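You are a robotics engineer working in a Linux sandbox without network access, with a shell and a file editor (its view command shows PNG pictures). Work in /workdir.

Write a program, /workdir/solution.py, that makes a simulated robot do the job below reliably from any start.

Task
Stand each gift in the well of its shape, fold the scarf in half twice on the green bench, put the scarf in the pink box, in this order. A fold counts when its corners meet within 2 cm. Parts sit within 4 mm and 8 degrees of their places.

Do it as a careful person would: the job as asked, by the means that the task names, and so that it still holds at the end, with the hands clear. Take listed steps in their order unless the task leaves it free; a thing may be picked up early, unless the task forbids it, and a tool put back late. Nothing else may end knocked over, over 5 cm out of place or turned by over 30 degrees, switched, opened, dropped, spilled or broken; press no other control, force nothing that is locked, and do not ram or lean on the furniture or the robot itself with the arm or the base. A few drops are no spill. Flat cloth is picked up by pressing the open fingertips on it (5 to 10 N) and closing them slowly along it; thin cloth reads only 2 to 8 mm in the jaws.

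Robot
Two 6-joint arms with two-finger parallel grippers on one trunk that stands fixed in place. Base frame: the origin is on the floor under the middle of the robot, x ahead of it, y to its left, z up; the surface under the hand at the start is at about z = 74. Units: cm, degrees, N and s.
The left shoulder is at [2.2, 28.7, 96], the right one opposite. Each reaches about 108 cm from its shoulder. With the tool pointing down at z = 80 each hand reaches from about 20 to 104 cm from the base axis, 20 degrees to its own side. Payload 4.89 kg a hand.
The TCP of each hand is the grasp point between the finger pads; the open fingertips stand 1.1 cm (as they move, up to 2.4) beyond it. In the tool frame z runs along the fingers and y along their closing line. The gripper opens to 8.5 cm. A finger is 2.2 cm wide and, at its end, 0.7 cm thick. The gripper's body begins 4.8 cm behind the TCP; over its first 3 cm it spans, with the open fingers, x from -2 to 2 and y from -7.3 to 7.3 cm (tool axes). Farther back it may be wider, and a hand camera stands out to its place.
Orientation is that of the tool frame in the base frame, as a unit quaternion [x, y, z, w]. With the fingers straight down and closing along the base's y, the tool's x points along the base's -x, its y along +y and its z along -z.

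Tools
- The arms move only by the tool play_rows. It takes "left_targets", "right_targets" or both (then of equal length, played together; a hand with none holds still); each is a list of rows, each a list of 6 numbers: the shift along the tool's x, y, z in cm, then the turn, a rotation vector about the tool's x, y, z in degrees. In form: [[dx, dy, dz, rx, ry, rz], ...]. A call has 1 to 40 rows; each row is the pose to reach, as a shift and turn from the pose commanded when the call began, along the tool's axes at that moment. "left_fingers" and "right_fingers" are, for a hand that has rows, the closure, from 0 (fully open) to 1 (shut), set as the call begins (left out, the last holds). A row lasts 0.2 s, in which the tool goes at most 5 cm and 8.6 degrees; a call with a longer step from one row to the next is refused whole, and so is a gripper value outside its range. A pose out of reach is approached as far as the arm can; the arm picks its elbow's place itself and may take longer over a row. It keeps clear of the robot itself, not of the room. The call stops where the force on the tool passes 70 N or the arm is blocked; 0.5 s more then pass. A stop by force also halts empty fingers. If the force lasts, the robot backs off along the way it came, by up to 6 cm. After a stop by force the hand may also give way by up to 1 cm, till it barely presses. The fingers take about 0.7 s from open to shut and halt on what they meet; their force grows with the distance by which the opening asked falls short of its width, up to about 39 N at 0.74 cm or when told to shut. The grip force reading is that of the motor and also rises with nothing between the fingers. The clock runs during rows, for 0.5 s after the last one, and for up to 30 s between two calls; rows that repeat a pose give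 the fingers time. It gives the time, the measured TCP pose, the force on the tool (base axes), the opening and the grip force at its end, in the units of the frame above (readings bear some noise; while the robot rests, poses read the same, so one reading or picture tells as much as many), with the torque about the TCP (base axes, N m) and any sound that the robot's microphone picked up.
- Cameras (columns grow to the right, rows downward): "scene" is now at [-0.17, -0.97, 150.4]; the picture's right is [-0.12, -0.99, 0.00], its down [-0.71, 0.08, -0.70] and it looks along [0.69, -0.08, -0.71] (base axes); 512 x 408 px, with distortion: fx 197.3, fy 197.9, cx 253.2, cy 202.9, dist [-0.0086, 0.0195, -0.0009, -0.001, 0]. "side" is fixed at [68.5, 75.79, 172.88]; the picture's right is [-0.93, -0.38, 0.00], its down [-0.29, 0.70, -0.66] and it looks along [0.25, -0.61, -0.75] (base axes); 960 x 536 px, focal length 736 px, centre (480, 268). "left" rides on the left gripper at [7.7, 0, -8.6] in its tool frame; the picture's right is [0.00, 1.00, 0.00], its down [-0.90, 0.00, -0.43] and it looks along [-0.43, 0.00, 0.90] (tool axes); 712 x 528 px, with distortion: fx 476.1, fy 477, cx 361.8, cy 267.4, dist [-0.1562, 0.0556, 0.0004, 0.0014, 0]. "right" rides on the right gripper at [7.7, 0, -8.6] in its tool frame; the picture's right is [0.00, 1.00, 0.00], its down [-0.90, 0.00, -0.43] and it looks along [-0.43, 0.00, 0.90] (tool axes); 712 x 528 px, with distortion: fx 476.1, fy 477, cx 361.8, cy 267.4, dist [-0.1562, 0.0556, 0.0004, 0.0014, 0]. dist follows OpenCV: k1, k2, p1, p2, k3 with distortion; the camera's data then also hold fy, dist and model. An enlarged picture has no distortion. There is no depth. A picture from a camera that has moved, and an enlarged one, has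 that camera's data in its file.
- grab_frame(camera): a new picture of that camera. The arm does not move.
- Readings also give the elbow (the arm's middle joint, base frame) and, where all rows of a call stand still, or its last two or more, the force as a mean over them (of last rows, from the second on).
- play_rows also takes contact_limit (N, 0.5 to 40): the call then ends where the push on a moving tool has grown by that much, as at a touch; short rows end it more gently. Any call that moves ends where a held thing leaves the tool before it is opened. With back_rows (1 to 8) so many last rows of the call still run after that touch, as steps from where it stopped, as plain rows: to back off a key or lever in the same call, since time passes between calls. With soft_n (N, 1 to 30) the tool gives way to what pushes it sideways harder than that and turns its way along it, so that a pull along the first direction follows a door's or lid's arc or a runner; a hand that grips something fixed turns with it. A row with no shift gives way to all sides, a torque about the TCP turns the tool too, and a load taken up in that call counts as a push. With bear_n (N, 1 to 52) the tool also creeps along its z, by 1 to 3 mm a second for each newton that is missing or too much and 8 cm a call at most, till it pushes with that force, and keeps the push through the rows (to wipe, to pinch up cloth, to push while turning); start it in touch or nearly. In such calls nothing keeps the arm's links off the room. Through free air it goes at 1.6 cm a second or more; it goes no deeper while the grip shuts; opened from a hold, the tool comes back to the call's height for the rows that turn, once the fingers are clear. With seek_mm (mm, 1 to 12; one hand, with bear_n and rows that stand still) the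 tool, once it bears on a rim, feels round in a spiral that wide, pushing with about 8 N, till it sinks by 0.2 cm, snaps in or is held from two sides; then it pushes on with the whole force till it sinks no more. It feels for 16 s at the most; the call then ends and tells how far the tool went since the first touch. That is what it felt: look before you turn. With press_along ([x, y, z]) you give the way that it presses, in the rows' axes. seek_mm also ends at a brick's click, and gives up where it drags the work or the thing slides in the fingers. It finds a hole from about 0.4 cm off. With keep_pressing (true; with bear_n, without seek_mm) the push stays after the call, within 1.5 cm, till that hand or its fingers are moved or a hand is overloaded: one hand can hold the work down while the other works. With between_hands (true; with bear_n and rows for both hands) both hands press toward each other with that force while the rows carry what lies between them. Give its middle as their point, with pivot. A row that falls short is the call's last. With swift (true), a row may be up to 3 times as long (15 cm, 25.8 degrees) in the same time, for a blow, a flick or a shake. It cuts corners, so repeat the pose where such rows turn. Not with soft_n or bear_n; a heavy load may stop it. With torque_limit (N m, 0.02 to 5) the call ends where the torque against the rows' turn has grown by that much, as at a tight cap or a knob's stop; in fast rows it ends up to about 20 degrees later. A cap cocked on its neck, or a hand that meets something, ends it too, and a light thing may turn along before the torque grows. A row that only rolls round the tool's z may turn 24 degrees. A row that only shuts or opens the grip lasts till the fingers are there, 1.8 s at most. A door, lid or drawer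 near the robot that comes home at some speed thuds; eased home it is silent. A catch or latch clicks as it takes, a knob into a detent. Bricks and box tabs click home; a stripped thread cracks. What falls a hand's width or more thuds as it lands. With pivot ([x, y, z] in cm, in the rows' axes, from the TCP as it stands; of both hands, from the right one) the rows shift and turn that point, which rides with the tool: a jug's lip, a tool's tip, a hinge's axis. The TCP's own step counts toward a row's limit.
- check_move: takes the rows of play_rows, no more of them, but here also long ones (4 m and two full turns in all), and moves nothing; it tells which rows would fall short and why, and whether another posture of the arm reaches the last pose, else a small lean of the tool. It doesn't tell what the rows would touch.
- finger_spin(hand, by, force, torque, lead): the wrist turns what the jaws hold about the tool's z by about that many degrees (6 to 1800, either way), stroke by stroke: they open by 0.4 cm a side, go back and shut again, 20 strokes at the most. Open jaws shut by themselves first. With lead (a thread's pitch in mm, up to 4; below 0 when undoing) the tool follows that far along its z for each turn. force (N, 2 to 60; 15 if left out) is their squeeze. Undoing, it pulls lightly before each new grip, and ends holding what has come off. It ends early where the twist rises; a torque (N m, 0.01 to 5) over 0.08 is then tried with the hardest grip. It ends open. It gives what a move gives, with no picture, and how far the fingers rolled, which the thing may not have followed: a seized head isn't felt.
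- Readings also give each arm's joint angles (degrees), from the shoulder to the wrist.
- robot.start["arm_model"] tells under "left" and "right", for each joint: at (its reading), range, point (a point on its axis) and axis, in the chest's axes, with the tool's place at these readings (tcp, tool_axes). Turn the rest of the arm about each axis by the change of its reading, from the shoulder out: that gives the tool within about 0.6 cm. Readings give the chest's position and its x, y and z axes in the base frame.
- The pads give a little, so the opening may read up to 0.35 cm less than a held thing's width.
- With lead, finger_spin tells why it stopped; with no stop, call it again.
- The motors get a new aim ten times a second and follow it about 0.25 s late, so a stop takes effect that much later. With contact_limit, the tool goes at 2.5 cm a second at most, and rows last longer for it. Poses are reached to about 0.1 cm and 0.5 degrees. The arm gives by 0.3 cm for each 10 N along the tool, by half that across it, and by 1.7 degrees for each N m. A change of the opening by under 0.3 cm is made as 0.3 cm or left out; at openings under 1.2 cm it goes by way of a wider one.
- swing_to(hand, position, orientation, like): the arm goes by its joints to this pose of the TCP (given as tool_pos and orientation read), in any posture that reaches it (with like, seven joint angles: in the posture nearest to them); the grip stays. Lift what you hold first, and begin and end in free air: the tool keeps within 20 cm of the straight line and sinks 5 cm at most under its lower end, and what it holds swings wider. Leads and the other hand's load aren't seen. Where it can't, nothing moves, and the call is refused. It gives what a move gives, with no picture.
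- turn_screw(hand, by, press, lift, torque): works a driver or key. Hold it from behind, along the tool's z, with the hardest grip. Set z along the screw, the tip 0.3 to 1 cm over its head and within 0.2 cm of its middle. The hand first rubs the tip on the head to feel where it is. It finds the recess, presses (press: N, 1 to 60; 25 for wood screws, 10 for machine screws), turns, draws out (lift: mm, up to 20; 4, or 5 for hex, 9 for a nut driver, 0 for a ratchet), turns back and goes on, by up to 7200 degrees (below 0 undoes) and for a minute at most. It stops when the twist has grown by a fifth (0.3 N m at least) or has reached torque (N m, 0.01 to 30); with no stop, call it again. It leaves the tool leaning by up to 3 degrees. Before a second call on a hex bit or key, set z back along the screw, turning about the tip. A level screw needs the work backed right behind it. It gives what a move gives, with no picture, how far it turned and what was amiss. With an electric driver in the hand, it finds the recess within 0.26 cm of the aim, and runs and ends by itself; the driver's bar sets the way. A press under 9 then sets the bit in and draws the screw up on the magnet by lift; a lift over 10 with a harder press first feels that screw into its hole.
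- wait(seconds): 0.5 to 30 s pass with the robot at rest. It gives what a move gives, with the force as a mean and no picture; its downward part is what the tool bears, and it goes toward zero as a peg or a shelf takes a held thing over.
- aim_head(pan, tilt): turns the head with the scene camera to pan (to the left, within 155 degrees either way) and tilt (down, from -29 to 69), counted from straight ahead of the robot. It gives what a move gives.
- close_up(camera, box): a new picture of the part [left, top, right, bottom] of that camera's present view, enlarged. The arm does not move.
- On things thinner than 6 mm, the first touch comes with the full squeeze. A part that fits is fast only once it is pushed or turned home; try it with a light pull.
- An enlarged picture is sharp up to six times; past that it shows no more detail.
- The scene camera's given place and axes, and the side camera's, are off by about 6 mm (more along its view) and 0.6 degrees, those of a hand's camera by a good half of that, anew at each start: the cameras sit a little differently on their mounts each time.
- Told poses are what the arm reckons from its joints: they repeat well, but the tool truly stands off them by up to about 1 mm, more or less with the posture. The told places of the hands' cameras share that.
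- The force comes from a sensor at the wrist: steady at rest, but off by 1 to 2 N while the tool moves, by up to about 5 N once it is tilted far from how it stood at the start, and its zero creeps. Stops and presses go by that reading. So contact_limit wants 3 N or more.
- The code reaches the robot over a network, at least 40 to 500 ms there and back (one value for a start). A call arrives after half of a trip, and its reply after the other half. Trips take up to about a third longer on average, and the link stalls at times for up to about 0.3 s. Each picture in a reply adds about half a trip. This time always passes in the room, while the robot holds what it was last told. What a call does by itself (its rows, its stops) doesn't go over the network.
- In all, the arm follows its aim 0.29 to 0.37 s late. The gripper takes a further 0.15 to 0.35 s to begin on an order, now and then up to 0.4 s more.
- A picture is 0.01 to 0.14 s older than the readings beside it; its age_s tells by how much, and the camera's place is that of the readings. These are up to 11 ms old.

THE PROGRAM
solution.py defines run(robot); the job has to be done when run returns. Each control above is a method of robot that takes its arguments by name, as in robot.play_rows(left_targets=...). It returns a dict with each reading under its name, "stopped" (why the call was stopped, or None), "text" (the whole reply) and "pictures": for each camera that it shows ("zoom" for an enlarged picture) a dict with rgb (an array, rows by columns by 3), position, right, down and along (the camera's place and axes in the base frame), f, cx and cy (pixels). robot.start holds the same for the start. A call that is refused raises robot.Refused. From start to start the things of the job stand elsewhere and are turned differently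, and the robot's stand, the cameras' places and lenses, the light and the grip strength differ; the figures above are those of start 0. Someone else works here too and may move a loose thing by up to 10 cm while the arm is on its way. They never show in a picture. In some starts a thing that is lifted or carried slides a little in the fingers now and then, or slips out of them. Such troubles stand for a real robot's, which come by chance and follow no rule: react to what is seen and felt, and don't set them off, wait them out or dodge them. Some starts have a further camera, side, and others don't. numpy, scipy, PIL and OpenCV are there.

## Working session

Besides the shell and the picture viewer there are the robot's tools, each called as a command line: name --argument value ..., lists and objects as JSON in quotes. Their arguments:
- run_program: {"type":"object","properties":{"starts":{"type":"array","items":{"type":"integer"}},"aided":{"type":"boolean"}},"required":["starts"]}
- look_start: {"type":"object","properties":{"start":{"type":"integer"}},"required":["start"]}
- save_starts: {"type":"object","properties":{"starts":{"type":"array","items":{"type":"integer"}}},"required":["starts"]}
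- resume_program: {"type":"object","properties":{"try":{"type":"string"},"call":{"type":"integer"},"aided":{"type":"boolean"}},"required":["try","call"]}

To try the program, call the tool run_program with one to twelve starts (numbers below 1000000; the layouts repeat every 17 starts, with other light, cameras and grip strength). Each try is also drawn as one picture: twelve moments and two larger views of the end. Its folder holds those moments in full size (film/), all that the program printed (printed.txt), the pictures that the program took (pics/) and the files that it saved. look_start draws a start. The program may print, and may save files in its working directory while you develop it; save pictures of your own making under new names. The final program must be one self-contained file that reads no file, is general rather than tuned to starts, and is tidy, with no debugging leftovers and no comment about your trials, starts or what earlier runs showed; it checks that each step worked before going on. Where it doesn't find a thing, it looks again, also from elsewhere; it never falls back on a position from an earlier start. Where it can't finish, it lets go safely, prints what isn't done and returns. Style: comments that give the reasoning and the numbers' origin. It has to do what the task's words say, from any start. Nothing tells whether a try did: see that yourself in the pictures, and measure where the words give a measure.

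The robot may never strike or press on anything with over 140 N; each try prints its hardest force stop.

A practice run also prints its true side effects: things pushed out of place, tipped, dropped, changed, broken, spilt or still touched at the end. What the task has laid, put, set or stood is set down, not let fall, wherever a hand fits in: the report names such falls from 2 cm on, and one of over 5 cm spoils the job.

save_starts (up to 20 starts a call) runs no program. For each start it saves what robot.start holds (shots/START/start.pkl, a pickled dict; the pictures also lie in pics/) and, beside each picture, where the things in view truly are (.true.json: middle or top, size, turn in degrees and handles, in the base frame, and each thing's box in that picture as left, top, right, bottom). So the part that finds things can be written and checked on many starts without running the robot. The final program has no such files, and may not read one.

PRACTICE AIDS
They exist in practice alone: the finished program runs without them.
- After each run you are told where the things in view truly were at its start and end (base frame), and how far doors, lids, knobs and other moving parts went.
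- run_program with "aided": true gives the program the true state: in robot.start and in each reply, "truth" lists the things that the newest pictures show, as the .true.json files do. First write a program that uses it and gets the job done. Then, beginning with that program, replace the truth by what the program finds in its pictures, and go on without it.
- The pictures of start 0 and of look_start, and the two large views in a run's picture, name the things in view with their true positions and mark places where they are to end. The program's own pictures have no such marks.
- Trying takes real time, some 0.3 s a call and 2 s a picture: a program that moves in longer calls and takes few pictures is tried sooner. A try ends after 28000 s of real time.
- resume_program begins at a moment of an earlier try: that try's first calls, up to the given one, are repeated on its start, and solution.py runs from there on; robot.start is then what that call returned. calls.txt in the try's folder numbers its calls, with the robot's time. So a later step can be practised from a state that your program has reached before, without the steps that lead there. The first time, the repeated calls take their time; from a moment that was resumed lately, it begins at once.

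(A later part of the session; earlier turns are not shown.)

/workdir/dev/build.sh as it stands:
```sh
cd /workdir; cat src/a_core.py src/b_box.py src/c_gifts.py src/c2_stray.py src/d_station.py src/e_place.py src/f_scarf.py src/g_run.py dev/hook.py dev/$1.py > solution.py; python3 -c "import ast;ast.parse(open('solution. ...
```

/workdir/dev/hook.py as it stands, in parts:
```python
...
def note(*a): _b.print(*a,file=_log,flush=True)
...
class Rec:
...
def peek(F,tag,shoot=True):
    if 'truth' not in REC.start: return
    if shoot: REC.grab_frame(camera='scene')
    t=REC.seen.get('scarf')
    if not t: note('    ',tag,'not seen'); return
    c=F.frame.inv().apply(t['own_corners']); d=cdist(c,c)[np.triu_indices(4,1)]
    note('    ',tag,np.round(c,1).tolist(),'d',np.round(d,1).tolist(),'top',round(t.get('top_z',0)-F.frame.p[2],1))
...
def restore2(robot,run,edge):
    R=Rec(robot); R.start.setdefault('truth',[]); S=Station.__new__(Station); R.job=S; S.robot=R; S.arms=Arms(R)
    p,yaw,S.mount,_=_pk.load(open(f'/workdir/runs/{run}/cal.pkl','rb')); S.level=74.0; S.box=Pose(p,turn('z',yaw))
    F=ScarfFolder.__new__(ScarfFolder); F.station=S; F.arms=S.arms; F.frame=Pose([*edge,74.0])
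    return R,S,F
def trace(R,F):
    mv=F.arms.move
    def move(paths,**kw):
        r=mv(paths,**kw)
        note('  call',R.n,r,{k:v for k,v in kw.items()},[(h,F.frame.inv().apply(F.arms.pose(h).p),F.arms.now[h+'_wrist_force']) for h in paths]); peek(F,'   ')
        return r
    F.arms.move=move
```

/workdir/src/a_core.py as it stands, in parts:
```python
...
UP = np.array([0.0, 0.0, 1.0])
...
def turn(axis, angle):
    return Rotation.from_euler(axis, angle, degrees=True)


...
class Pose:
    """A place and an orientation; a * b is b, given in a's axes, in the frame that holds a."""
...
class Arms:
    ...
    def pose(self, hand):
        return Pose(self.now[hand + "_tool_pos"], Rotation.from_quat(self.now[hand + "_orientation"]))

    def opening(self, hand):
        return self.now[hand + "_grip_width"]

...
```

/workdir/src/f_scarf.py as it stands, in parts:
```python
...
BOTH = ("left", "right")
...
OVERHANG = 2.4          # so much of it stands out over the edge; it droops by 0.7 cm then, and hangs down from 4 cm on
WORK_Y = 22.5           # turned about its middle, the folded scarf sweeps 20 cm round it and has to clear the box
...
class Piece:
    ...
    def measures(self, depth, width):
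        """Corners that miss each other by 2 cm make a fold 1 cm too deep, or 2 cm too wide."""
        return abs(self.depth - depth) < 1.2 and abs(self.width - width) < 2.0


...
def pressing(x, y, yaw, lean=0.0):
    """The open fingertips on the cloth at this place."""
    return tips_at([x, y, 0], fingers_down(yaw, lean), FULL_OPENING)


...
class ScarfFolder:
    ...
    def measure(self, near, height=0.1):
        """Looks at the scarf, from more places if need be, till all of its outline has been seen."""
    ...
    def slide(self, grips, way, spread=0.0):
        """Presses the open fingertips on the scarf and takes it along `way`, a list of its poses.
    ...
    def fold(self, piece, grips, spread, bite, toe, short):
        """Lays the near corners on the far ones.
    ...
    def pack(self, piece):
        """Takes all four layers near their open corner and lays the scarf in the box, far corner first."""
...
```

View /workdir/v/a.png

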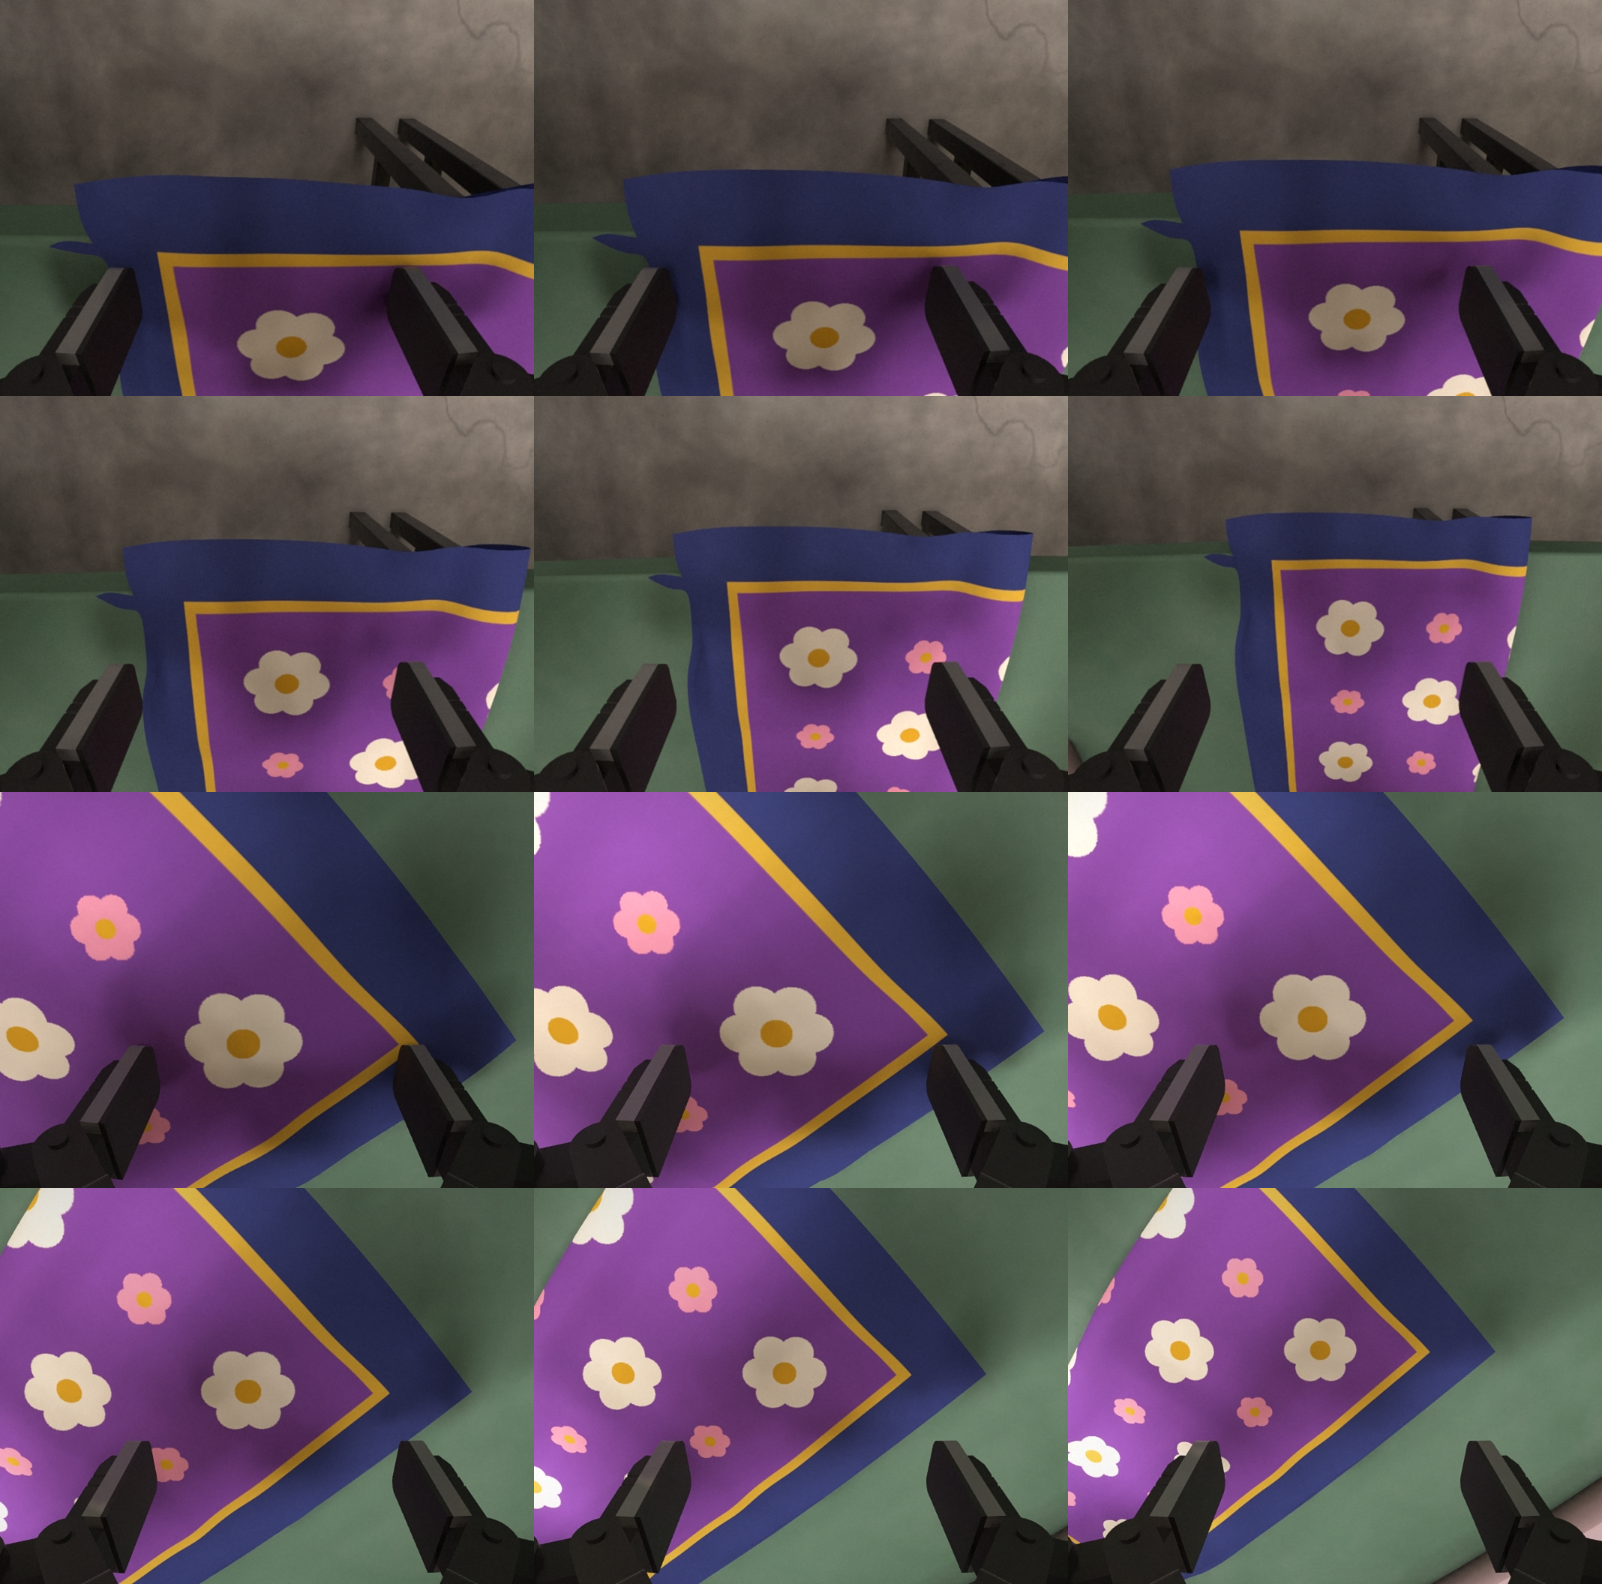

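```bash
cd /workdir; cat > dev/g19.py <<'E'
def run(robot):
    R,S,F=restore2(robot,'072_start3019',(57.6,-5.15)); peek(F,'start')
    ends = {"left": pressing(3.3, 11, -45), "right": pressing(2.2, -14, 90)}
    turned = {hand: Pose([18, 0, 0], turn("z", -90)) * grip for hand, grip in ends.items()}
    quick=F.hands_off
    def gentle(hands=BOTH):
        peek(F,'pressed')
        F.arms.move({h:[F.arms.pose(h)+1.0*UP]*3 for h in hands},step=.5)
        quick(hands)
    def fast(hands=BOTH):
        peek(F,'pressed'); quick(hands)
    a,b=Pose([-2.18,21.12,0],turn('z',2.4)),Pose([-OVERHANG, WORK_Y, 0])
    for k,off in enumerate((gentle,gentle,gentle,fast,fast,fast)):
        F.hands_off=off
        F.slide(turned,[a,b] if k%2==0 else [b,a]); peek(F,off.__name__)
E
sh dev/build.sh g19
```

```text
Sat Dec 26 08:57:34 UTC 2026
```

resume_program --try "072_start3019" --call 266 --aided true

```text
start 3019: the program ran to its end; ended at 510 s after 64 calls; force stops 0; side effects: none; picture: runs/075_start3019/film.png
truly, at the start (base frame, cm): ring box middle [61.2, -0.5, 75.5], turned 143.0 degrees; scent bottle middle [61.1, -33.9, 76.2], turned -116.0 degrees; pill box middle [64.8, -16.1, 75.2], turned -84.0 degrees; lipstick case middle [84.1, -49.4, 77.2], turned -84.0 degrees; scarf ring middle [65.1, -22.4, 75.2], turned -97.0 degrees; brooch box middle [73.0, -52.2, 75.4], turned -157.0 degrees; locket box middle [67.2, -31.1, 75.3], turned -58.0 degrees; scarf middle [85.4, 20.4, 74.1], its own corners [[65.2, 35.3, 74.0], [69.9, 0.5, 74.0], [105.6, 5.2, 74.0], [100.9, 40.3, 74.0]], 100% lying open; green bench top [92.7, -17.5, 74.0], turned -90.0 degrees; pink box top [84.0, -17.5, 74.4], turned -90.0 degrees; pink box middle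 [84.0, -23.5, 75.5], turned -90.0 degrees
truly, at the end (base frame, cm): ring box middle [92.8, -32.8, 76.7], turned 180.0 degrees; scent bottle middle [89.9, -38.3, 77.3], turned 90.0 degrees; pill box middle [86.8, -32.8, 76.4], turned -84.0 degrees; lipstick case middle [83.9, -38.3, 78.4], turned -90.0 degrees; scarf ring middle [81.1, -32.9, 76.4], turned -97.0 degrees; brooch box middle [78.3, -38.2, 76.5], turned 90.0 degrees; locket box middle [75.3, -32.8, 76.5], turned -87.0 degrees; scarf middle [73.3, 16.6, 74.2], its own corners [[91.2, 9.0, 74.1], [56.1, 8.2, 73.6], [58.1, 7.0, 74.0], [91.5, 8.7, 74.0]], 49% lying open; green bench top [92.7, -17.5, 74.0], turned -90.0 degrees; pink box top [84.0, -17.5, 74.4], turned -90.0 degrees; folded teal t-shirt middle [79.4, 62.3, 77.1], turned -89.0 degrees; folded teal t-shirt middle [78.6, 62.9, 79.2], turned -91.0 degrees; folded teal t-shirt middle [79.2, 62.7, 75.0], turned -89.0 degrees; pink box middle [84.0, -23.5, 75.5], turned -90.0 degrees
```

```bash
cd /workdir; cat runs/075_*/log.txt
```

```text
     start [[33.6, 14.0, 0.1], [-1.9, 13.6, -0.3], [-0.2, 12.4, 0.0], [33.8, 13.8, 0.0]] d [35.5, 33.8, 0.3, 2.0, 35.7, 34.0] top 1.5
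  slid None [([0.8, -1.0, 5.3], array([ 0.11, -0.07, -0.05])), ([1.5, -4.3, 8.1], array([ 0.12, -0.14, -0.07]))]
     pressed [[33.3, 13.8, 0.2], [-1.9, 14.4, -0.2], [0.2, 13.0, 0.0], [33.5, 13.6, 0.0]] d [35.2, 33.1, 0.3, 2.5, 35.4, 33.3] top 1.5
     gentle [[33.2, 13.8, 0.1], [-1.9, 14.6, -0.5], [-0.1, 13.4, 0.0], [33.5, 13.6, 0.0]] d [35.1, 33.3, 0.4, 2.3, 35.4, 33.6] top 1.5
  slid None [([-3.6, 1.9, 7.6], array([-0.05,  0.06, -0.07])), ([-1.0, 2.8, 6.2], array([-0.02,  0.16, -0.06]))]
     pressed [[33.6, 14.0, 0.2], [-1.5, 13.6, 0.0], [0.4, 12.4, 0.0], [33.9, 13.8, 0.0]] d [35.1, 33.2, 0.4, 2.2, 35.4, 33.5] top 1.5
     gentle [[33.7, 14.0, 0.1], [-1.5, 13.4, -0.4], [0.4, 12.2, 0.0], [34.0, 13.8, 0.0]] d [35.2, 33.4, 0.4, 2.3, 35.5, 33.6] top 1.5
  slid None [([1.0, -1.3, 5.7], array([ 0.09, -0.09, -0.06])), ([1.2, -3.9, 8.3], array([ 0.17, -0.19, -0.05]))]
     pressed [[33.2, 14.0, 0.2], [-1.7, 14.4, -0.3], [0.6, 13.0, 0.0], [33.5, 13.8, 0.0]] d [34.9, 32.6, 0.4, 2.7, 35.2, 32.9] top 1.5
     gentle [[33.1, 14.0, 0.1], [-1.9, 14.6, -0.5], [-0.1, 13.2, 0.0], [33.5, 13.8, 0.0]] d [35.0, 33.2, 0.5, 2.3, 35.4, 33.6] top 1.5
  slid None [([-2.5, 2.6, 9.2], array([-0.  ,  0.05, -0.05])), ([-0.9, 1.5, 4.8], array([-0.07,  0.13, -0.06]))]
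     pressed [[33.6, 14.2, 0.2], [-1.5, 13.4, -0.2], [0.4, 12.2, 0.0], [33.9, 14.0, 0.0]] d [35.1, 33.3, 0.4, 2.2, 35.4, 33.5] top 1.5
     fast [[33.6, 14.2, 0.1], [-1.5, 13.4, -0.4], [0.4, 12.2, 0.0], [33.9, 14.0, 0.0]] d [35.1, 33.3, 0.4, 2.3, 35.4, 33.5] top 1.5
  slid None [([1.2, -1.4, 5.4], array([ 0.06, -0.05, -0.06])), ([0.6, -3.0, 6.2], array([ 0.14, -0.12, -0.08]))]
     pressed [[33.1, 14.0, 0.2], [-2.0, 14.4, -0.2], [0.5, 13.2, 0.0], [33.4, 13.6, 0.0]] d [35.1, 32.6, 0.5, 2.8, 35.4, 32.9] top 1.5
     fast [[33.1, 14.0, 0.1], [-1.9, 14.6, -0.6], [0.0, 13.2, 0.0], [33.4, 13.6, 0.0]] d [35.0, 33.1, 0.4, 2.4, 35.3, 33.4] top 1.5
  slid None [([-2.9, 1.9, 8.0], array([-0.  ,  0.06, -0.08])), ([-0.7, 2.1, 6.9], array([-0.03,  0.22, -0.08]))]
     pressed [[33.5, 14.2, 0.2], [-1.5, 13.4, 0.3], [0.5, 12.4, 0.0], [33.8, 13.8, 0.0]] d [35.0, 33.0, 0.5, 2.3, 35.3, 33.3] top 1.5
     fast [[33.6, 14.2, 0.1], [-1.5, 13.4, -0.4], [0.5, 12.2, 0.0], [33.9, 13.8, 0.0]] d [35.1, 33.2, 0.4, 2.4, 35.4, 33.4] top 1.5
```

```bash
cd /workdir; sed -i 's/enumerate((gentle,gentle,gentle,fast,fast,fast))/enumerate((fast,))/' dev/g19.py; sh dev/build.sh g19
```

```text
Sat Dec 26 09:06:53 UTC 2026
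```

resume_program --try "072_start3019" --call 266 --aided true

```text
start 3019: the program ran to its end; ended at 428 s after 11 calls; force stops 0; side effects: none; picture: runs/076_start3019/film.png
truly, at the start (base frame, cm): ring box middle [61.2, -0.5, 75.5], turned 143.0 degrees; scent bottle middle [61.1, -33.9, 76.2], turned -116.0 degrees; pill box middle [64.8, -16.1, 75.2], turned -84.0 degrees; lipstick case middle [84.1, -49.4, 77.2], turned -84.0 degrees; scarf ring middle [65.1, -22.4, 75.2], turned -97.0 degrees; brooch box middle [73.0, -52.2, 75.4], turned -157.0 degrees; locket box middle [67.2, -31.1, 75.3], turned -58.0 degrees; scarf middle [85.4, 20.4, 74.1], its own corners [[65.2, 35.3, 74.0], [69.9, 0.5, 74.0], [105.6, 5.2, 74.0], [100.9, 40.3, 74.0]], 100% lying open; green bench top [92.7, -17.5, 74.0], turned -90.0 degrees; pink box top [84.0, -17.5, 74.4], turned -90.0 degrees; pink box middle [84.0, -23.5, 75.5], turned -90.0 degrees
truly, at the end (base frame, cm): ring box middle [92.8, -32.8, 76.7], turned 180.0 degrees; scent bottle middle [89.9, -38.3, 77.3], turned 90.0 degrees; pill box middle [86.8, -32.8, 76.4], turned -84.0 degrees; lipstick case middle [83.9, -38.3, 78.4], turned -90.0 degrees; scarf ring middle [81.1, -32.9, 76.4], turned -97.0 degrees; brooch box middle [78.3, -38.2, 76.5], turned 90.0 degrees; locket box middle [75.3, -32.8, 76.5], turned -87.0 degrees; scarf middle [73.3, 17.1, 74.2], its own corners [[90.9, 8.7, 74.1], [55.7, 9.3, 73.5], [57.6, 8.0, 74.0], [91.1, 8.5, 74.0]], 49% lying open; green bench top [92.7, -17.5, 74.0], turned -90.0 degrees; pink box top [84.0, -17.5, 74.4], turned -90.0 degrees; folded teal t-shirt middle [79.4, 62.3, 77.1], turned -89.0 degrees; folded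 teal t-shirt middle [78.6, 62.9, 79.2], turned -91.0 degrees; folded teal t-shirt middle [79.2, 62.7, 75.0], turned -89.0 degrees
```

```bash
cd /workdir; cat runs/076_*/log.txt; grep -h "left the tool" runs/0[5-7]*/log.txt | grep -v "(right hand)" | head; grep -l "left the tool" runs/0[5-7]*/log.txt
```

```text
     start [[33.6, 14.0, 0.1], [-1.9, 13.6, -0.3], [-0.2, 12.4, 0.0], [33.8, 13.8, 0.0]] d [35.5, 33.8, 0.3, 2.0, 35.7, 34.0] top 1.5
  slid None [([0.8, -1.0, 5.3], array([ 0.11, -0.07, -0.05])), ([1.5, -4.3, 8.1], array([ 0.12, -0.14, -0.07]))]
     pressed [[33.3, 13.8, 0.2], [-1.9, 14.4, -0.2], [0.2, 13.0, 0.0], [33.5, 13.6, 0.0]] d [35.2, 33.1, 0.3, 2.5, 35.4, 33.3] top 1.5
     fast [[33.3, 13.8, 0.1], [-1.8, 14.4, -0.5], [0.0, 13.2, 0.0], [33.6, 13.6, 0.0]] d [35.1, 33.3, 0.4, 2.3, 35.4, 33.6] top 1.5
runs/058_start1771/log.txt
runs/058_start1773/log.txt
runs/064_start2053/log.txt
```

```bash
cd /workdir; cat > dev/g20.py <<'E'
def run(robot):
    R,S,F=restore2(robot,'072_start3019',(57.6,-5.15)); peek(F,'start'); mv=F.arms.move; trace(R,F)
    ends = {"left": pressing(3.3, 11, -45), "right": pressing(2.2, -14, 90)}
    turned = {hand: Pose([18, 0, 0], turn("z", -90)) * grip for hand, grip in ends.items()}
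    def off(hands=BOTH):
        R.grab_frame(camera='right')
        for dz in (1,1,1,1,2):
            mv({h:[F.arms.pose(h)+dz*UP]*2 for h in hands},step=3)
            R.grab_frame(camera='right'); peek(F,'up %d'%dz); note([(F.arms.now[h+'_wrist_force'],F.arms.opening(h)) for h in hands])
    F.hands_off=off
    F.slide(turned,[Pose([-2.18,21.12,0],turn('z',2.4)),Pose([-OVERHANG, WORK_Y, 0])])
E
sh dev/build.sh g20
```

```text
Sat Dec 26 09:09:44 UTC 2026
```

resume_program --try "072_start3019" --call 266 --aided true

```text
start 3019: the program ran to its end; ended at 436 s after 31 calls; force stops 0; side effects: none; picture: runs/077_start3019/film.png
truly, at the start (base frame, cm): ring box middle [61.2, -0.5, 75.5], turned 143.0 degrees; scent bottle middle [61.1, -33.9, 76.2], turned -116.0 degrees; pill box middle [64.8, -16.1, 75.2], turned -84.0 degrees; lipstick case middle [84.1, -49.4, 77.2], turned -84.0 degrees; scarf ring middle [65.1, -22.4, 75.2], turned -97.0 degrees; brooch box middle [73.0, -52.2, 75.4], turned -157.0 degrees; locket box middle [67.2, -31.1, 75.3], turned -58.0 degrees; scarf middle [85.4, 20.4, 74.1], its own corners [[65.2, 35.3, 74.0], [69.9, 0.5, 74.0], [105.6, 5.2, 74.0], [100.9, 40.3, 74.0]], 100% lying open; green bench top [92.7, -17.5, 74.0], turned -90.0 degrees; pink box top [84.0, -17.5, 74.4], turned -90.0 degrees; pink box middle [84.0, -23.5, 75.5], turned -90.0 degrees
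truly, at the end (base frame, cm): ring box middle [92.8, -32.8, 76.7], turned 180.0 degrees; scent bottle middle [89.9, -38.3, 77.3], turned 90.0 degrees; pill box middle [86.8, -32.8, 76.4], turned -84.0 degrees; lipstick case middle [83.9, -38.3, 78.4], turned -90.0 degrees; scarf ring middle [81.1, -32.9, 76.4], turned -97.0 degrees; brooch box middle [78.3, -38.2, 76.5], turned 90.0 degrees; locket box middle [75.3, -32.8, 76.5], turned -87.0 degrees; scarf middle [73.2, 17.1, 74.2], its own corners [[90.7, 8.6, 74.1], [55.4, 9.5, 73.6], [57.1, 8.3, 74.0], [91.0, 8.5, 74.0]], 49% lying open; green bench top [92.7, -17.5, 74.0], turned -90.0 degrees; pink box top [84.0, -17.5, 74.4], turned -90.0 degrees; pink box middle [84.0, -23.5, 75.5], turned -90.0 degrees
```

```bash
cd /workdir; tail -14 runs/077_*/log.txt; python3 - <<'E'
import glob,cv2,numpy as np
r=sorted(glob.glob('/workdir/runs/077_*/pics/*_right.png'))[-6:]
ims=[cv2.resize(cv2.imread(f),(534,396)) for f in r]
cv2.imwrite('/workdir/v/a.png',np.vstack([np.hstack(ims[i:i+3]) for i in range(0,6,3)]))
E
```

```text
         [[33.6, 14.0, 0.1], [-2.0, 13.6, 0.1], [-0.2, 12.4, 0.0], [33.8, 13.8, 0.0]] d [35.6, 33.8, 0.2, 2.1, 35.8, 34.0] top 1.5
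  call 14 None {'step': 1.5, 'bear_n': 7.5} [('left', array([26.65, 19.15,  1.18]), [1.2, -1.6, 5.7]), ('right', array([ 1.81, 20.18,  1.15]), [0.8, -3.0, 7.7])]
         [[33.1, 13.8, 0.2], [-2.2, 14.6, 0.2], [-0.4, 13.2, 0.0], [33.3, 13.6, 0.0]] d [35.3, 33.5, 0.3, 2.3, 35.5, 33.7] top 1.5
  slid None [([1.2, -1.6, 5.7], array([ 0.05, -0.05, -0.04])), ([0.8, -3.0, 7.7], array([ 0.21, -0.12, -0.06]))]
     up 1 [[33.1, 13.8, 0.1], [-2.2, 14.6, -0.4], [-0.5, 13.4, 0.0], [33.4, 13.6, 0.0]] d [35.3, 33.6, 0.3, 2.1, 35.6, 33.9] top 1.5
[([-0.8, 1.0, -0.5], 8.52), ([0.4, -0.2, 0.0], 8.52)]
     up 1 [[33.1, 13.8, 0.1], [-2.2, 14.6, -0.4], [-0.5, 13.4, 0.0], [33.4, 13.6, 0.0]] d [35.3, 33.6, 0.3, 2.1, 35.6, 33.9] top 1.5
[([-0.3, 0.0, -0.7], 8.52), ([0.3, -0.6, -0.5], 8.52)]
     up 1 [[33.1, 13.8, 0.1], [-2.2, 14.6, -0.4], [-0.5, 13.4, 0.0], [33.4, 13.6, 0.0]] d [35.3, 33.6, 0.3, 2.1, 35.6, 33.9] top 1.5
[([-0.5, 0.1, -0.4], 8.52), ([0.5, -0.3, -0.8], 8.52)]
     up 1 [[33.1, 13.8, 0.1], [-2.2, 14.6, -0.4], [-0.5, 13.4, 0.0], [33.4, 13.6, 0.0]] d [35.3, 33.6, 0.3, 2.1, 35.6, 33.9] top 1.5
[([-0.1, 0.4, -0.6], 8.52), ([0.8, -0.9, -0.8], 8.52)]
     up 2 [[33.1, 13.8, 0.1], [-2.2, 14.6, -0.4], [-0.5, 13.4, 0.0], [33.4, 13.6, 0.0]] d [35.3, 33.6, 0.3, 2.1, 35.6, 33.9] top 1.5
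[([-0.4, 0.2, 0.3], 8.52), ([0.4, -0.2, -1.0], 8.52)]
```

View /workdir/v/a.png

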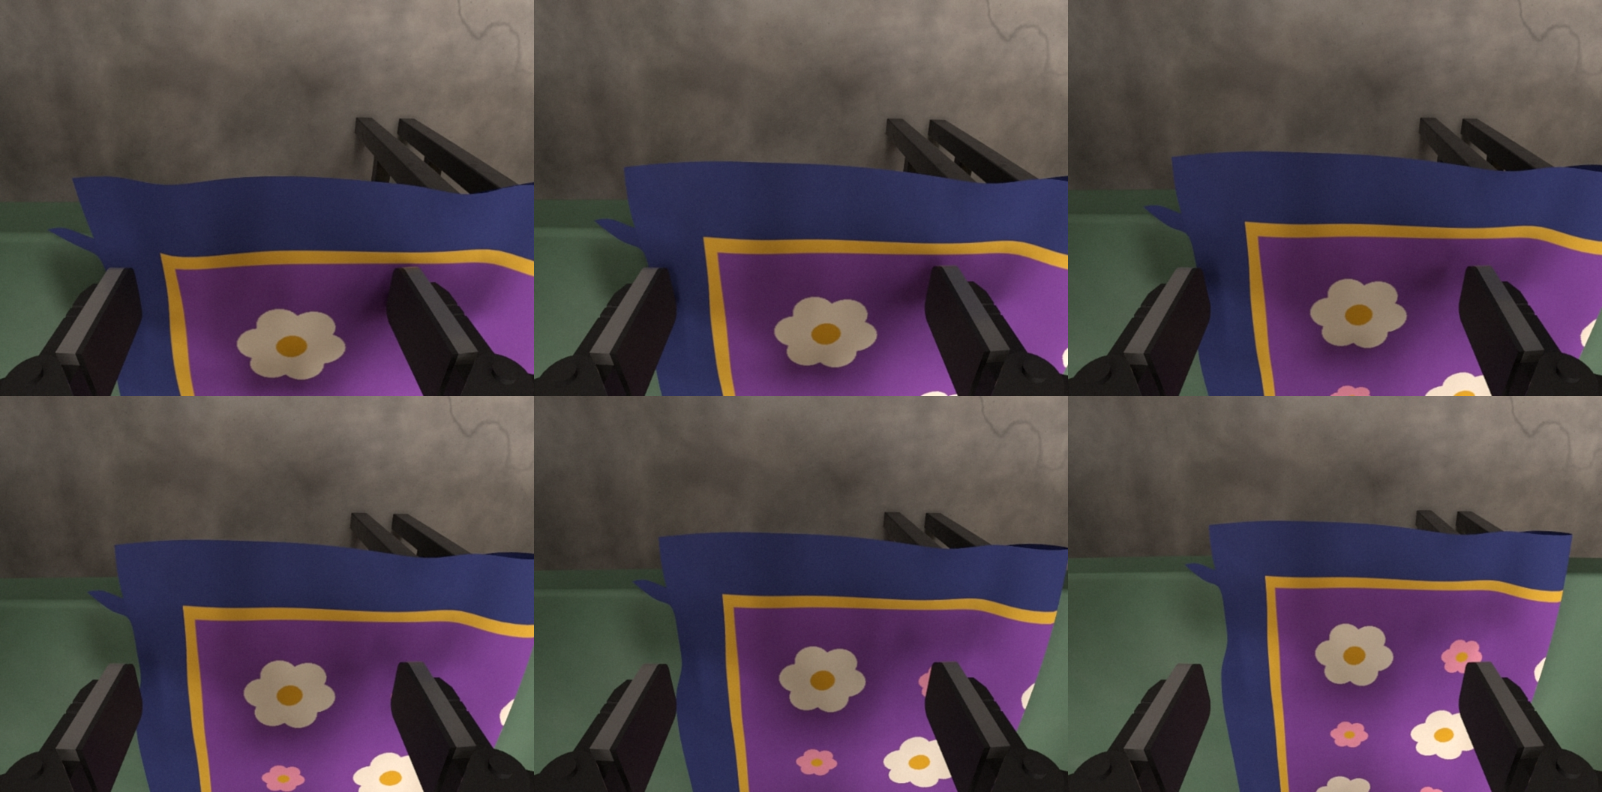

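```bash
cd /workdir; cat dev/g15.py dev/g16.py; for r in runs/06[6-9]_* runs/07[01]_*; do echo $r; grep -E "variant|gaps|top |out |over|true|piece" $r/log.txt | cut -c1-210; done; ls dev
```

```text
def run(robot):
    R,S,F=restore(robot,'064_start2042'); S.arms.asked={'left':0,'right':0}
    self=F; bite,toe,short=1.35,15,2.45
    spots={'left':(-2.77+bite,30.92-1.6),'right':(-2.62+bite,13.38+1.6)}
    side = spots["right"][1] - 1.6
    def follow(origin, way, step):
        paths = {hand: [origin * tips_at([x, spots[hand][1] - side, z], jaws_ahead(hand, pitch, toe)) for x, z, pitch in way] for hand in BOTH}
        self.arms.go(self.on_bench(paths), step=step)
    out=[(-12.5,6.5,18),(-10.3,5.6,18),(-8,5,18)][variant()]
    follow(Pose([0, side, 0]), [(-3.2, 1.2, 42), out, out], 1.5)
    peek(self,'out')
    far = Pose([SCARF - bite - np.hypot(*out[:2]) - 0.25, side, 0])
    follow(far + [-SCARF / 2, 0, 0], [(-13.3, 8, 18), (-9.1, 11.6, 18), (-3.8, 13.5, 18), (2, 13.5, 16), (2, 13.5, 16)], 2)
    far = self.far_corner(far.p + 0.1 * UP).at_height(0)
    peek(self, "top", False)
    end = (-short, 3.1, -8)
    follow(far, [(-11.6, 11.7, 5), (-7.6, 9, 0), (-5, 6, -5), (-1 - short, 4.2, -8), end, end], 2)
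    peek(self, "over")
    self.arms.move({hand: [self.arms.pose(hand)] * 4 for hand in BOTH}, opening=FULL_OPENING)
    self.hands_off()
    self.measure(np.array([11, WORK_Y, 0]))
def run(robot):
    R,S,F=restore(robot,'064_start2042'); S.arms.asked={'left':0,'right':0}
    self=F; bite,toe,short=1.35,15,2.45
    spots={'left':(-2.77+bite,30.92-1.6),'right':(-2.62+bite,13.38+1.6)}
    side = spots["right"][1] - 1.6
    def follow(origin, way, step):
        paths = {hand: [origin * tips_at([x, spots[hand][1] - side, z], jaws_ahead(hand, pitch, toe)) for x, z, pitch in way] for hand in BOTH}
        self.arms.go(self.on_bench(paths), step=step)
    way=[[(-3.0,2.4,52), (-7,5.5,42), (-11,8,28)],[(-2.0,2.2,52), (-5,6,38), (-9,10,24)]][variant()]; out=way[-1]
    follow(Pose([0, side, 0]), way+[out], 1.5)
    peek(self,'out')
    far = Pose([SCARF - bite - np.hypot(*out[:2]) - 0.25, side, 0])
    follow(far + [-SCARF / 2, 0, 0], [(-9.1, 11.6, 18), (-3.8, 13.5, 18), (2, 13.5, 16), (2, 13.5, 16)], 2)
    far = self.far_corner(far.p + 0.1 * UP).at_height(0)
    peek(self, "top", False)
    end = (-short, 3.1, -8)
    follow(far, [(-11.6, 11.7, 5), (-7.6, 9, 0), (-5, 6, -5), (-1 - short, 4.2, -8), end, end], 2)
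    peek(self, "over")
    self.arms.move({hand: [self.arms.pose(hand)] * 4 for hand in BOTH}, opening=FULL_OPENING)
    self.hands_off()
    self.measure(np.array([11, WORK_Y, 0]))
runs/066_start2042
variant 0
     out [[19.5, 12.4, 0.1], [-12.8, 13.5, 7.6], [-12.9, 13.4, 7.8], [18.9, 11.7, 0.0]] d [33.2, 33.3, 0.9, 0.2, 32.6, 32.8] top 7.9
     top [[19.3, 12.3, 0.1], [4.0, 13.5, 14.5], [4.0, 13.5, 14.7], [18.7, 11.7, 0.0]] d [21.0, 21.2, 0.9, 0.2, 20.7, 20.9] top 14.7
     over [[19.8, 12.6, 0.1], [16.5, 12.0, 4.1], [16.5, 11.9, 4.4], [18.7, 11.7, 0.0]] d [5.2, 5.5, 1.4, 0.3, 4.7, 4.9] top 4.5
  piece [11.54 21.23] -4.1 17.81 18.08 near [ 3.85 30.79] [ 2.07 12.94] views 1
     true [[19.8, 12.6, 0.1], [18.7, 11.7, 0.1], [18.8, 11.6, 0.1], [18.7, 11.7, 0.0]] d [1.4, 1.4, 1.4, 0.1, 0.1, 0.2] top 3.7
runs/067_start2042
variant 1
     out [[22.2, 12.4, 0.1], [-10.7, 13.5, 6.6], [-10.7, 13.4, 6.8], [21.5, 11.8, 0.0]] d [33.6, 33.6, 0.9, 0.2, 32.9, 32.9] top 6.9
     top [[22.0, 12.4, 0.1], [6.5, 13.4, 14.5], [6.4, 13.4, 14.7], [21.4, 11.7, 0.0]] d [21.2, 21.4, 0.9, 0.2, 20.9, 21.1] top 14.7
     over [[22.4, 12.6, 0.1], [19.1, 12.0, 4.1], [19.2, 11.9, 4.4], [21.4, 11.7, 0.0]] d [5.2, 5.4, 1.3, 0.3, 4.7, 4.9] top 4.5
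  piece [14.13 21.24] -3.9 17.66 18.08 near [ 6.37 30.48] [ 4.79 12.93] views 1
     true [[22.4, 12.6, 0.1], [21.4, 11.8, 0.1], [21.5, 11.7, 0.5], [21.4, 11.7, 0.0]] d [1.3, 1.3, 1.3, 0.4, 0.1, 0.5] top 3.5
runs/068_start2042
variant 2
     out [[24.6, 12.4, 0.1], [-8.3, 13.5, 6.0], [-8.4, 13.4, 6.2], [24.0, 11.9, 0.0]] d [33.4, 33.6, 0.8, 0.2, 32.9, 33.0] top 6.2
     top [[24.5, 12.4, 0.1], [8.7, 13.4, 14.6], [8.6, 13.4, 14.8], [23.9, 11.8, 0.0]] d [21.5, 21.7, 0.9, 0.2, 21.1, 21.3] top 14.8
     over [[25.1, 12.6, 0.1], [21.6, 12.1, 4.0], [21.6, 12.1, 4.3], [23.9, 11.7, 0.0]] d [5.3, 5.5, 1.5, 0.3, 4.6, 4.9] top 4.4
  piece [16.61 21.21] -2.6 17.74 18.08 near [ 8.57 30.43] [ 7.43 13.03] views 2
     true [[25.1, 12.6, 0.1], [23.9, 12.0, 0.1], [24.1, 12.0, 0.1], [23.9, 11.7, 0.0]] d [1.3, 1.2, 1.5, 0.2, 0.3, 0.4] top 3.0
runs/069_start2042
     pk [[33.2, 13.7, 0.1], [-2.1, 13.5, 1.1], [-2.2, 13.4, 1.1], [33.1, 13.2, 0.0]] d [35.3, 35.4, 0.5, 0.1, 35.2, 35.3] top 1.3
     pk [[30.7, 12.9, 0.1], [-4.0, 13.5, 2.0], [-4.1, 13.4, 2.1], [30.2, 12.4, 0.0]] d [34.8, 34.9, 0.7, 0.2, 34.3, 34.4] top 2.3
     pk [[25.2, 12.6, 0.1], [-8.5, 13.5, 4.9], [-8.6, 13.4, 5.1], [24.6, 12.0, 0.0]] d [34.1, 34.2, 0.9, 0.2, 33.5, 33.6] top 5.1
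runs/070_start2042
variant 0
     out [[20.4, 12.4, 0.1], [-11.5, 13.5, 9.0], [-11.6, 13.5, 9.2], [20.0, 11.7, 0.0]] d [33.1, 33.3, 0.8, 0.2, 32.8, 33.0] top 9.2
     top [[20.3, 12.4, 0.1], [4.5, 13.5, 14.5], [4.4, 13.4, 14.7], [19.9, 11.7, 0.0]] d [21.4, 21.6, 0.8, 0.2, 21.2, 21.4] top 14.8
     over [[20.7, 12.6, 0.1], [17.7, 12.0, 4.1], [17.7, 11.9, 4.4], [20.0, 11.7, 0.0]] d [5.0, 5.3, 1.1, 0.3, 4.7, 5.0] top 4.6
  piece [12.26 21.2 ] -3.9 17.83 18.28 near [ 4.28 30.79] [ 2.84 12.78] views 1
     true [[20.7, 12.6, 0.1], [19.5, 11.8, 0.1], [19.5, 11.6, 0.1], [20.0, 11.7, 0.0]] d [1.4, 1.6, 1.1, 0.2, 0.5, 0.5] top 3.2
runs/071_start2042
variant 1
     out [[21.3, 12.5, 0.1], [-9.5, 13.5, 11.0], [-9.6, 13.4, 11.2], [20.8, 11.8, 0.0]] d [32.7, 32.8, 0.9, 0.2, 32.3, 32.4] top 11.2
     top [[21.2, 12.4, 0.1], [4.8, 13.6, 14.5], [4.7, 13.5, 14.7], [20.7, 11.7, 0.0]] d [21.9, 22.1, 0.9, 0.2, 21.6, 21.8] top 14.8
     over [[21.7, 12.7, 0.1], [18.4, 12.1, 4.1], [18.4, 12.0, 4.4], [20.8, 11.7, 0.0]] d [5.2, 5.5, 1.3, 0.3, 4.8, 5.0] top 4.5
  piece [13.18 21.34] -3.4 17.94 18.24 near [ 5.31 30.91] [ 3.81 12.81] views 1
     true [[21.6, 12.7, 0.1], [20.3, 11.8, 0.1], [20.5, 11.8, 0.1], [20.7, 11.7, 0.0]] d [1.6, 1.4, 1.3, 0.2, 0.4, 0.2] top 3.3
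base.py
build.sh
cl.py
counter
data.py
drops.py
e1.py
e10.py
e11.py
e12.py
e13.py
e14.py
e2.py
e3.py
e4.py
e5.py
e6.py
e7.py
e8.py
e9.py
final.sh
final_v1.py
g1.py
g10.py
g11.py
g12.py
g13.py
g14.py
g15.py
g16.py
g17.py
g18.py
g19.py
g2.py
g20.py
g3.py
g4.py
g5.py
g6.py
g7.py
g8.py
g9.py
hook.py
lib.py
m1.py
m2.py
mont.py
q
replay.py
s1.py
s2.py
s3.py
s4.py
s5.py
s6.py
s7.py
s8.py
shear.py
shear2.py
show.sh
src_before_final
stage.py
sum2.py
summ.py
t1.py
t10.py
t2.py
t3.py
t4.py
t5.py
t6.py
t7.py
t8.py
t9.py
v1.py
v2.py
```

```bash
cd /workdir; python3 - <<'E'
import glob,re,numpy as np
np.set_printoptions(precision=1,suppress=True,linewidth=200)
for r in sorted(glob.glob('runs/05[6-9]_*')+glob.glob('runs/06[0-4]_*')):
    try: L=open(r+'/log.txt').read().split('\n')
    except: continue
    st=0; out=[]
    for l in L:
        if l.startswith('FOLD 1'): st=1; out.append('f1 %s %s'%(c[1,:2]-c[2,:2],c[0,:2]-c[3,:2]))
        m=re.match(r'\s+(\w+) (\[\[.*\]\]) d (\[.*\])',l)
        if m:
            c=np.array(eval(m[2]))
            if st==1 and m[1]=='true': out.append('turn %s %s'%(c[1,:2]-c[2,:2],c[0,:2]-c[3,:2])); st=2
            if st==2 and m[1]=='top': out.append('top %s'%(c[0,:2]-c[3,:2])); st=3
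            if st==3 and m[1]=='true': out.append('f2 %.1f'%max(eval(m[3]))); st=4
        if l.startswith('DONE'): out.append('end %.1f'%max(eval(last[3])))
        if m: last=m
    if out: print(r[5:],' | '.join(out))
E
```

```text
058_start1771 f1 [-0.2  0. ] [-0.2 -0.1] | turn [-0.1  0.4] [-0.1  0.3] | top [-0.1  0.3] | f2 0.9 | end 2.4
058_start1773 f1 [-0.2  0.1] [-0.3  0. ] | turn [0.  0.4] [-0.1  0.3] | top [0.1 0.5] | f2 1.3
058_start1780 f1 [-0.3  0. ] [-0.4 -0.2] | turn [-0.1  0.5] [-0.3  0.3] | top [-0.3  0.3] | f2 0.6 | end 2.0
058_start1783 f1 [-0.5  0. ] [-0.2 -0.2] | turn [-0.1  0.5] [-0.4  0.2] | top [-0.3  0.3] | f2 1.4 | end 1.8
064_start2040 f1 [-0.4  0. ] [-0.3 -0.4] | turn [-0.3  0.4] [-0.3  0.2] | top [-0.2  0.2] | f2 0.7 | end 0.6
064_start2042 f1 [0.  0.2] [-0.5  0.1] | turn [0.1 0.1] [0.1 0.5] | top [0.7 0.6] | f2 1.5 | end 1.7
064_start2044 f1 [0.  0.2] [-0.4  0. ] | turn [0.1 0.1] [0.  0.4] | top [0.7 0.7] | f2 1.4 | end 1.6
064_start2046 f1 [-0.4  0. ] [-0.3 -0.3] | turn [-0.2  0.4] [-0.3  0.3] | top [-0.2  0.3] | f2 0.9 | end 1.0
064_start2047 f1 [-0.3 -0.1] [ 0.  -0.2] | turn [-0.7  0.4] [-0.3  0.1] | top [0.  0.2] | f2 0.9 | end 1.2
064_start2048 f1 [-0.5  0. ] [-0.2 -0.1] | turn [-0.2  0.6] [-0.2  0.3] | top [0.1 0.4] | f2 0.8 | end 1.0
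064_start2050 f1 [-0.3  0. ] [-0.3 -0.2] | turn [-0.1  0.4] [-0.2  0.2] | top [-0.1  0.3] | f2 0.6 | end 0.8
064_start2053 f1 [-0.3  0.1] [-0.3 -0.2] | turn [-0.2  0.4] [-0.3  0.3] | top [-0.2  0.2] | f2 0.6 | end 0.9
064_start2054 f1 [-0.4 -0.1] [-0.1 -0.4] | turn [-0.3  0.5] [-0.4  0. ] | top [-0.2  0.1] | f2 1.0 | end 0.9
064_start2056 f1 [-0.5  0. ] [-0.3 -0.3] | turn [-0.5  0.6] [-0.3  0.4] | top [-0.2  0.4] | f2 1.2 | end 1.4
```

```bash
cd /workdir; head -20 dev/g2.py dev/g4.py dev/g14.py; cat > dev/g21.py <<'E'
def run(robot):
    R,S,F=restore2(robot,'072_start3019',(57.6,-5.15)); peek(F,'start')
    ends = {"left": pressing(3.3, 11, -45), "right": pressing(2.2, -14, 90)}
    turned = {hand: Pose([18, 0, 0], turn("z", -90)) * grip for hand, grip in ends.items()}
    piece=F.measure(np.array([18,22.5,0]))
    piece = F.fold(piece, lambda o: turned, spread=0, bite=1.35, toe=15, short=2.45)
    note(piece.measures(18,18))
    F.pack(piece)
E
sh dev/build.sh g21
```

```text
==> dev/g2.py <==
def run(robot):
    R=Rec(robot); S=Station(R); R.job=S; S.survey(); GiftPlacer(S).run()

==> dev/g4.py <==
def run(robot):
    R=Rec(robot); S=Station(R); R.job=S; S.survey()
    try: ScarfFolder(S).run()
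    except Trouble as e: note('TROUBLE',e,R.n); R.grab_frame(camera='scene')

==> dev/g14.py <==
def run(robot):
    R=Rec(robot); S=Station(R); R.job=S
    S.survey()
    S.park('right'); R.aim_head(pan=-10,tilt=45); p=R.grab_frame(camera='scene')['pictures']['scene']
    b,m=match_box(View(p), [85, 0, S.level], (45, 60), 1.0, range(0, 360, 8)); note('parked',b.p,b.yaw,round(m,2))
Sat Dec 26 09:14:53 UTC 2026
```

resume_program --try "072_start3019" --call 266 --aided true

```text
start 3019: the program crashed; ended at 605 s after 111 calls; force stops 0; side effects: none; picture: runs/078_start3019/film.png
truly, at the start (base frame, cm): ring box middle [61.2, -0.5, 75.5], turned 143.0 degrees; scent bottle middle [61.1, -33.9, 76.2], turned -116.0 degrees; pill box middle [64.8, -16.1, 75.2], turned -84.0 degrees; lipstick case middle [84.1, -49.4, 77.2], turned -84.0 degrees; scarf ring middle [65.1, -22.4, 75.2], turned -97.0 degrees; brooch box middle [73.0, -52.2, 75.4], turned -157.0 degrees; locket box middle [67.2, -31.1, 75.3], turned -58.0 degrees; scarf middle [85.4, 20.4, 74.1], its own corners [[65.2, 35.3, 74.0], [69.9, 0.5, 74.0], [105.6, 5.2, 74.0], [100.9, 40.3, 74.0]], 100% lying open; green bench top [92.7, -17.5, 74.0], turned -90.0 degrees; pink box top [84.0, -17.5, 74.4], turned -90.0 degrees; pink box middle [84.0, -23.5, 75.5], turned -90.0 degrees
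truly, at the end (base frame, cm): ring box middle [92.8, -32.8, 76.7], turned 180.0 degrees; scent bottle middle [89.9, -38.3, 77.3], turned 90.0 degrees; pill box middle [86.8, -32.8, 76.4], turned -84.0 degrees; lipstick case middle [83.9, -38.3, 78.4], turned -90.0 degrees; scarf ring middle [81.1, -32.9, 76.4], turned -97.0 degrees; brooch box middle [78.3, -38.2, 76.5], turned 90.0 degrees; locket box middle [75.3, -32.8, 76.5], turned -87.0 degrees; scarf middle [81.3, -15.5, 75.9], its own corners [[90.8, -26.0, 74.4], [91.5, -26.5, 74.4], [87.0, -26.7, 74.5], [64.7, -5.9, 74.4]], 28% lying open; green bench top [92.7, -17.5, 74.0], turned -90.0 degrees; pink box top [84.0, -17.5, 74.4], turned -90.0 degrees; pink box middle [84.0, -23.5, 75.5], turned -90.0 degrees; folded teal t-shirt middle [78.6, 62.9, 79.2], turned -91.0 degrees; folded teal t-shirt middle [79.4, 62.3, 77.1], turned -89.0 degrees; folded teal t-shirt middle [79.2, 62.7, 75.0], turned -89.0 degrees
Traceback (most recent call last):
  File "solution.py", line 1529, in run
    F.pack(piece)
    ~~~~~~^^^^^^^
  File "solution.py", line 1420, in pack
    raise Trouble("the scarf does not lie folded inside the box")
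<run_path>.Trouble: the scarf does not lie folded inside the box
```

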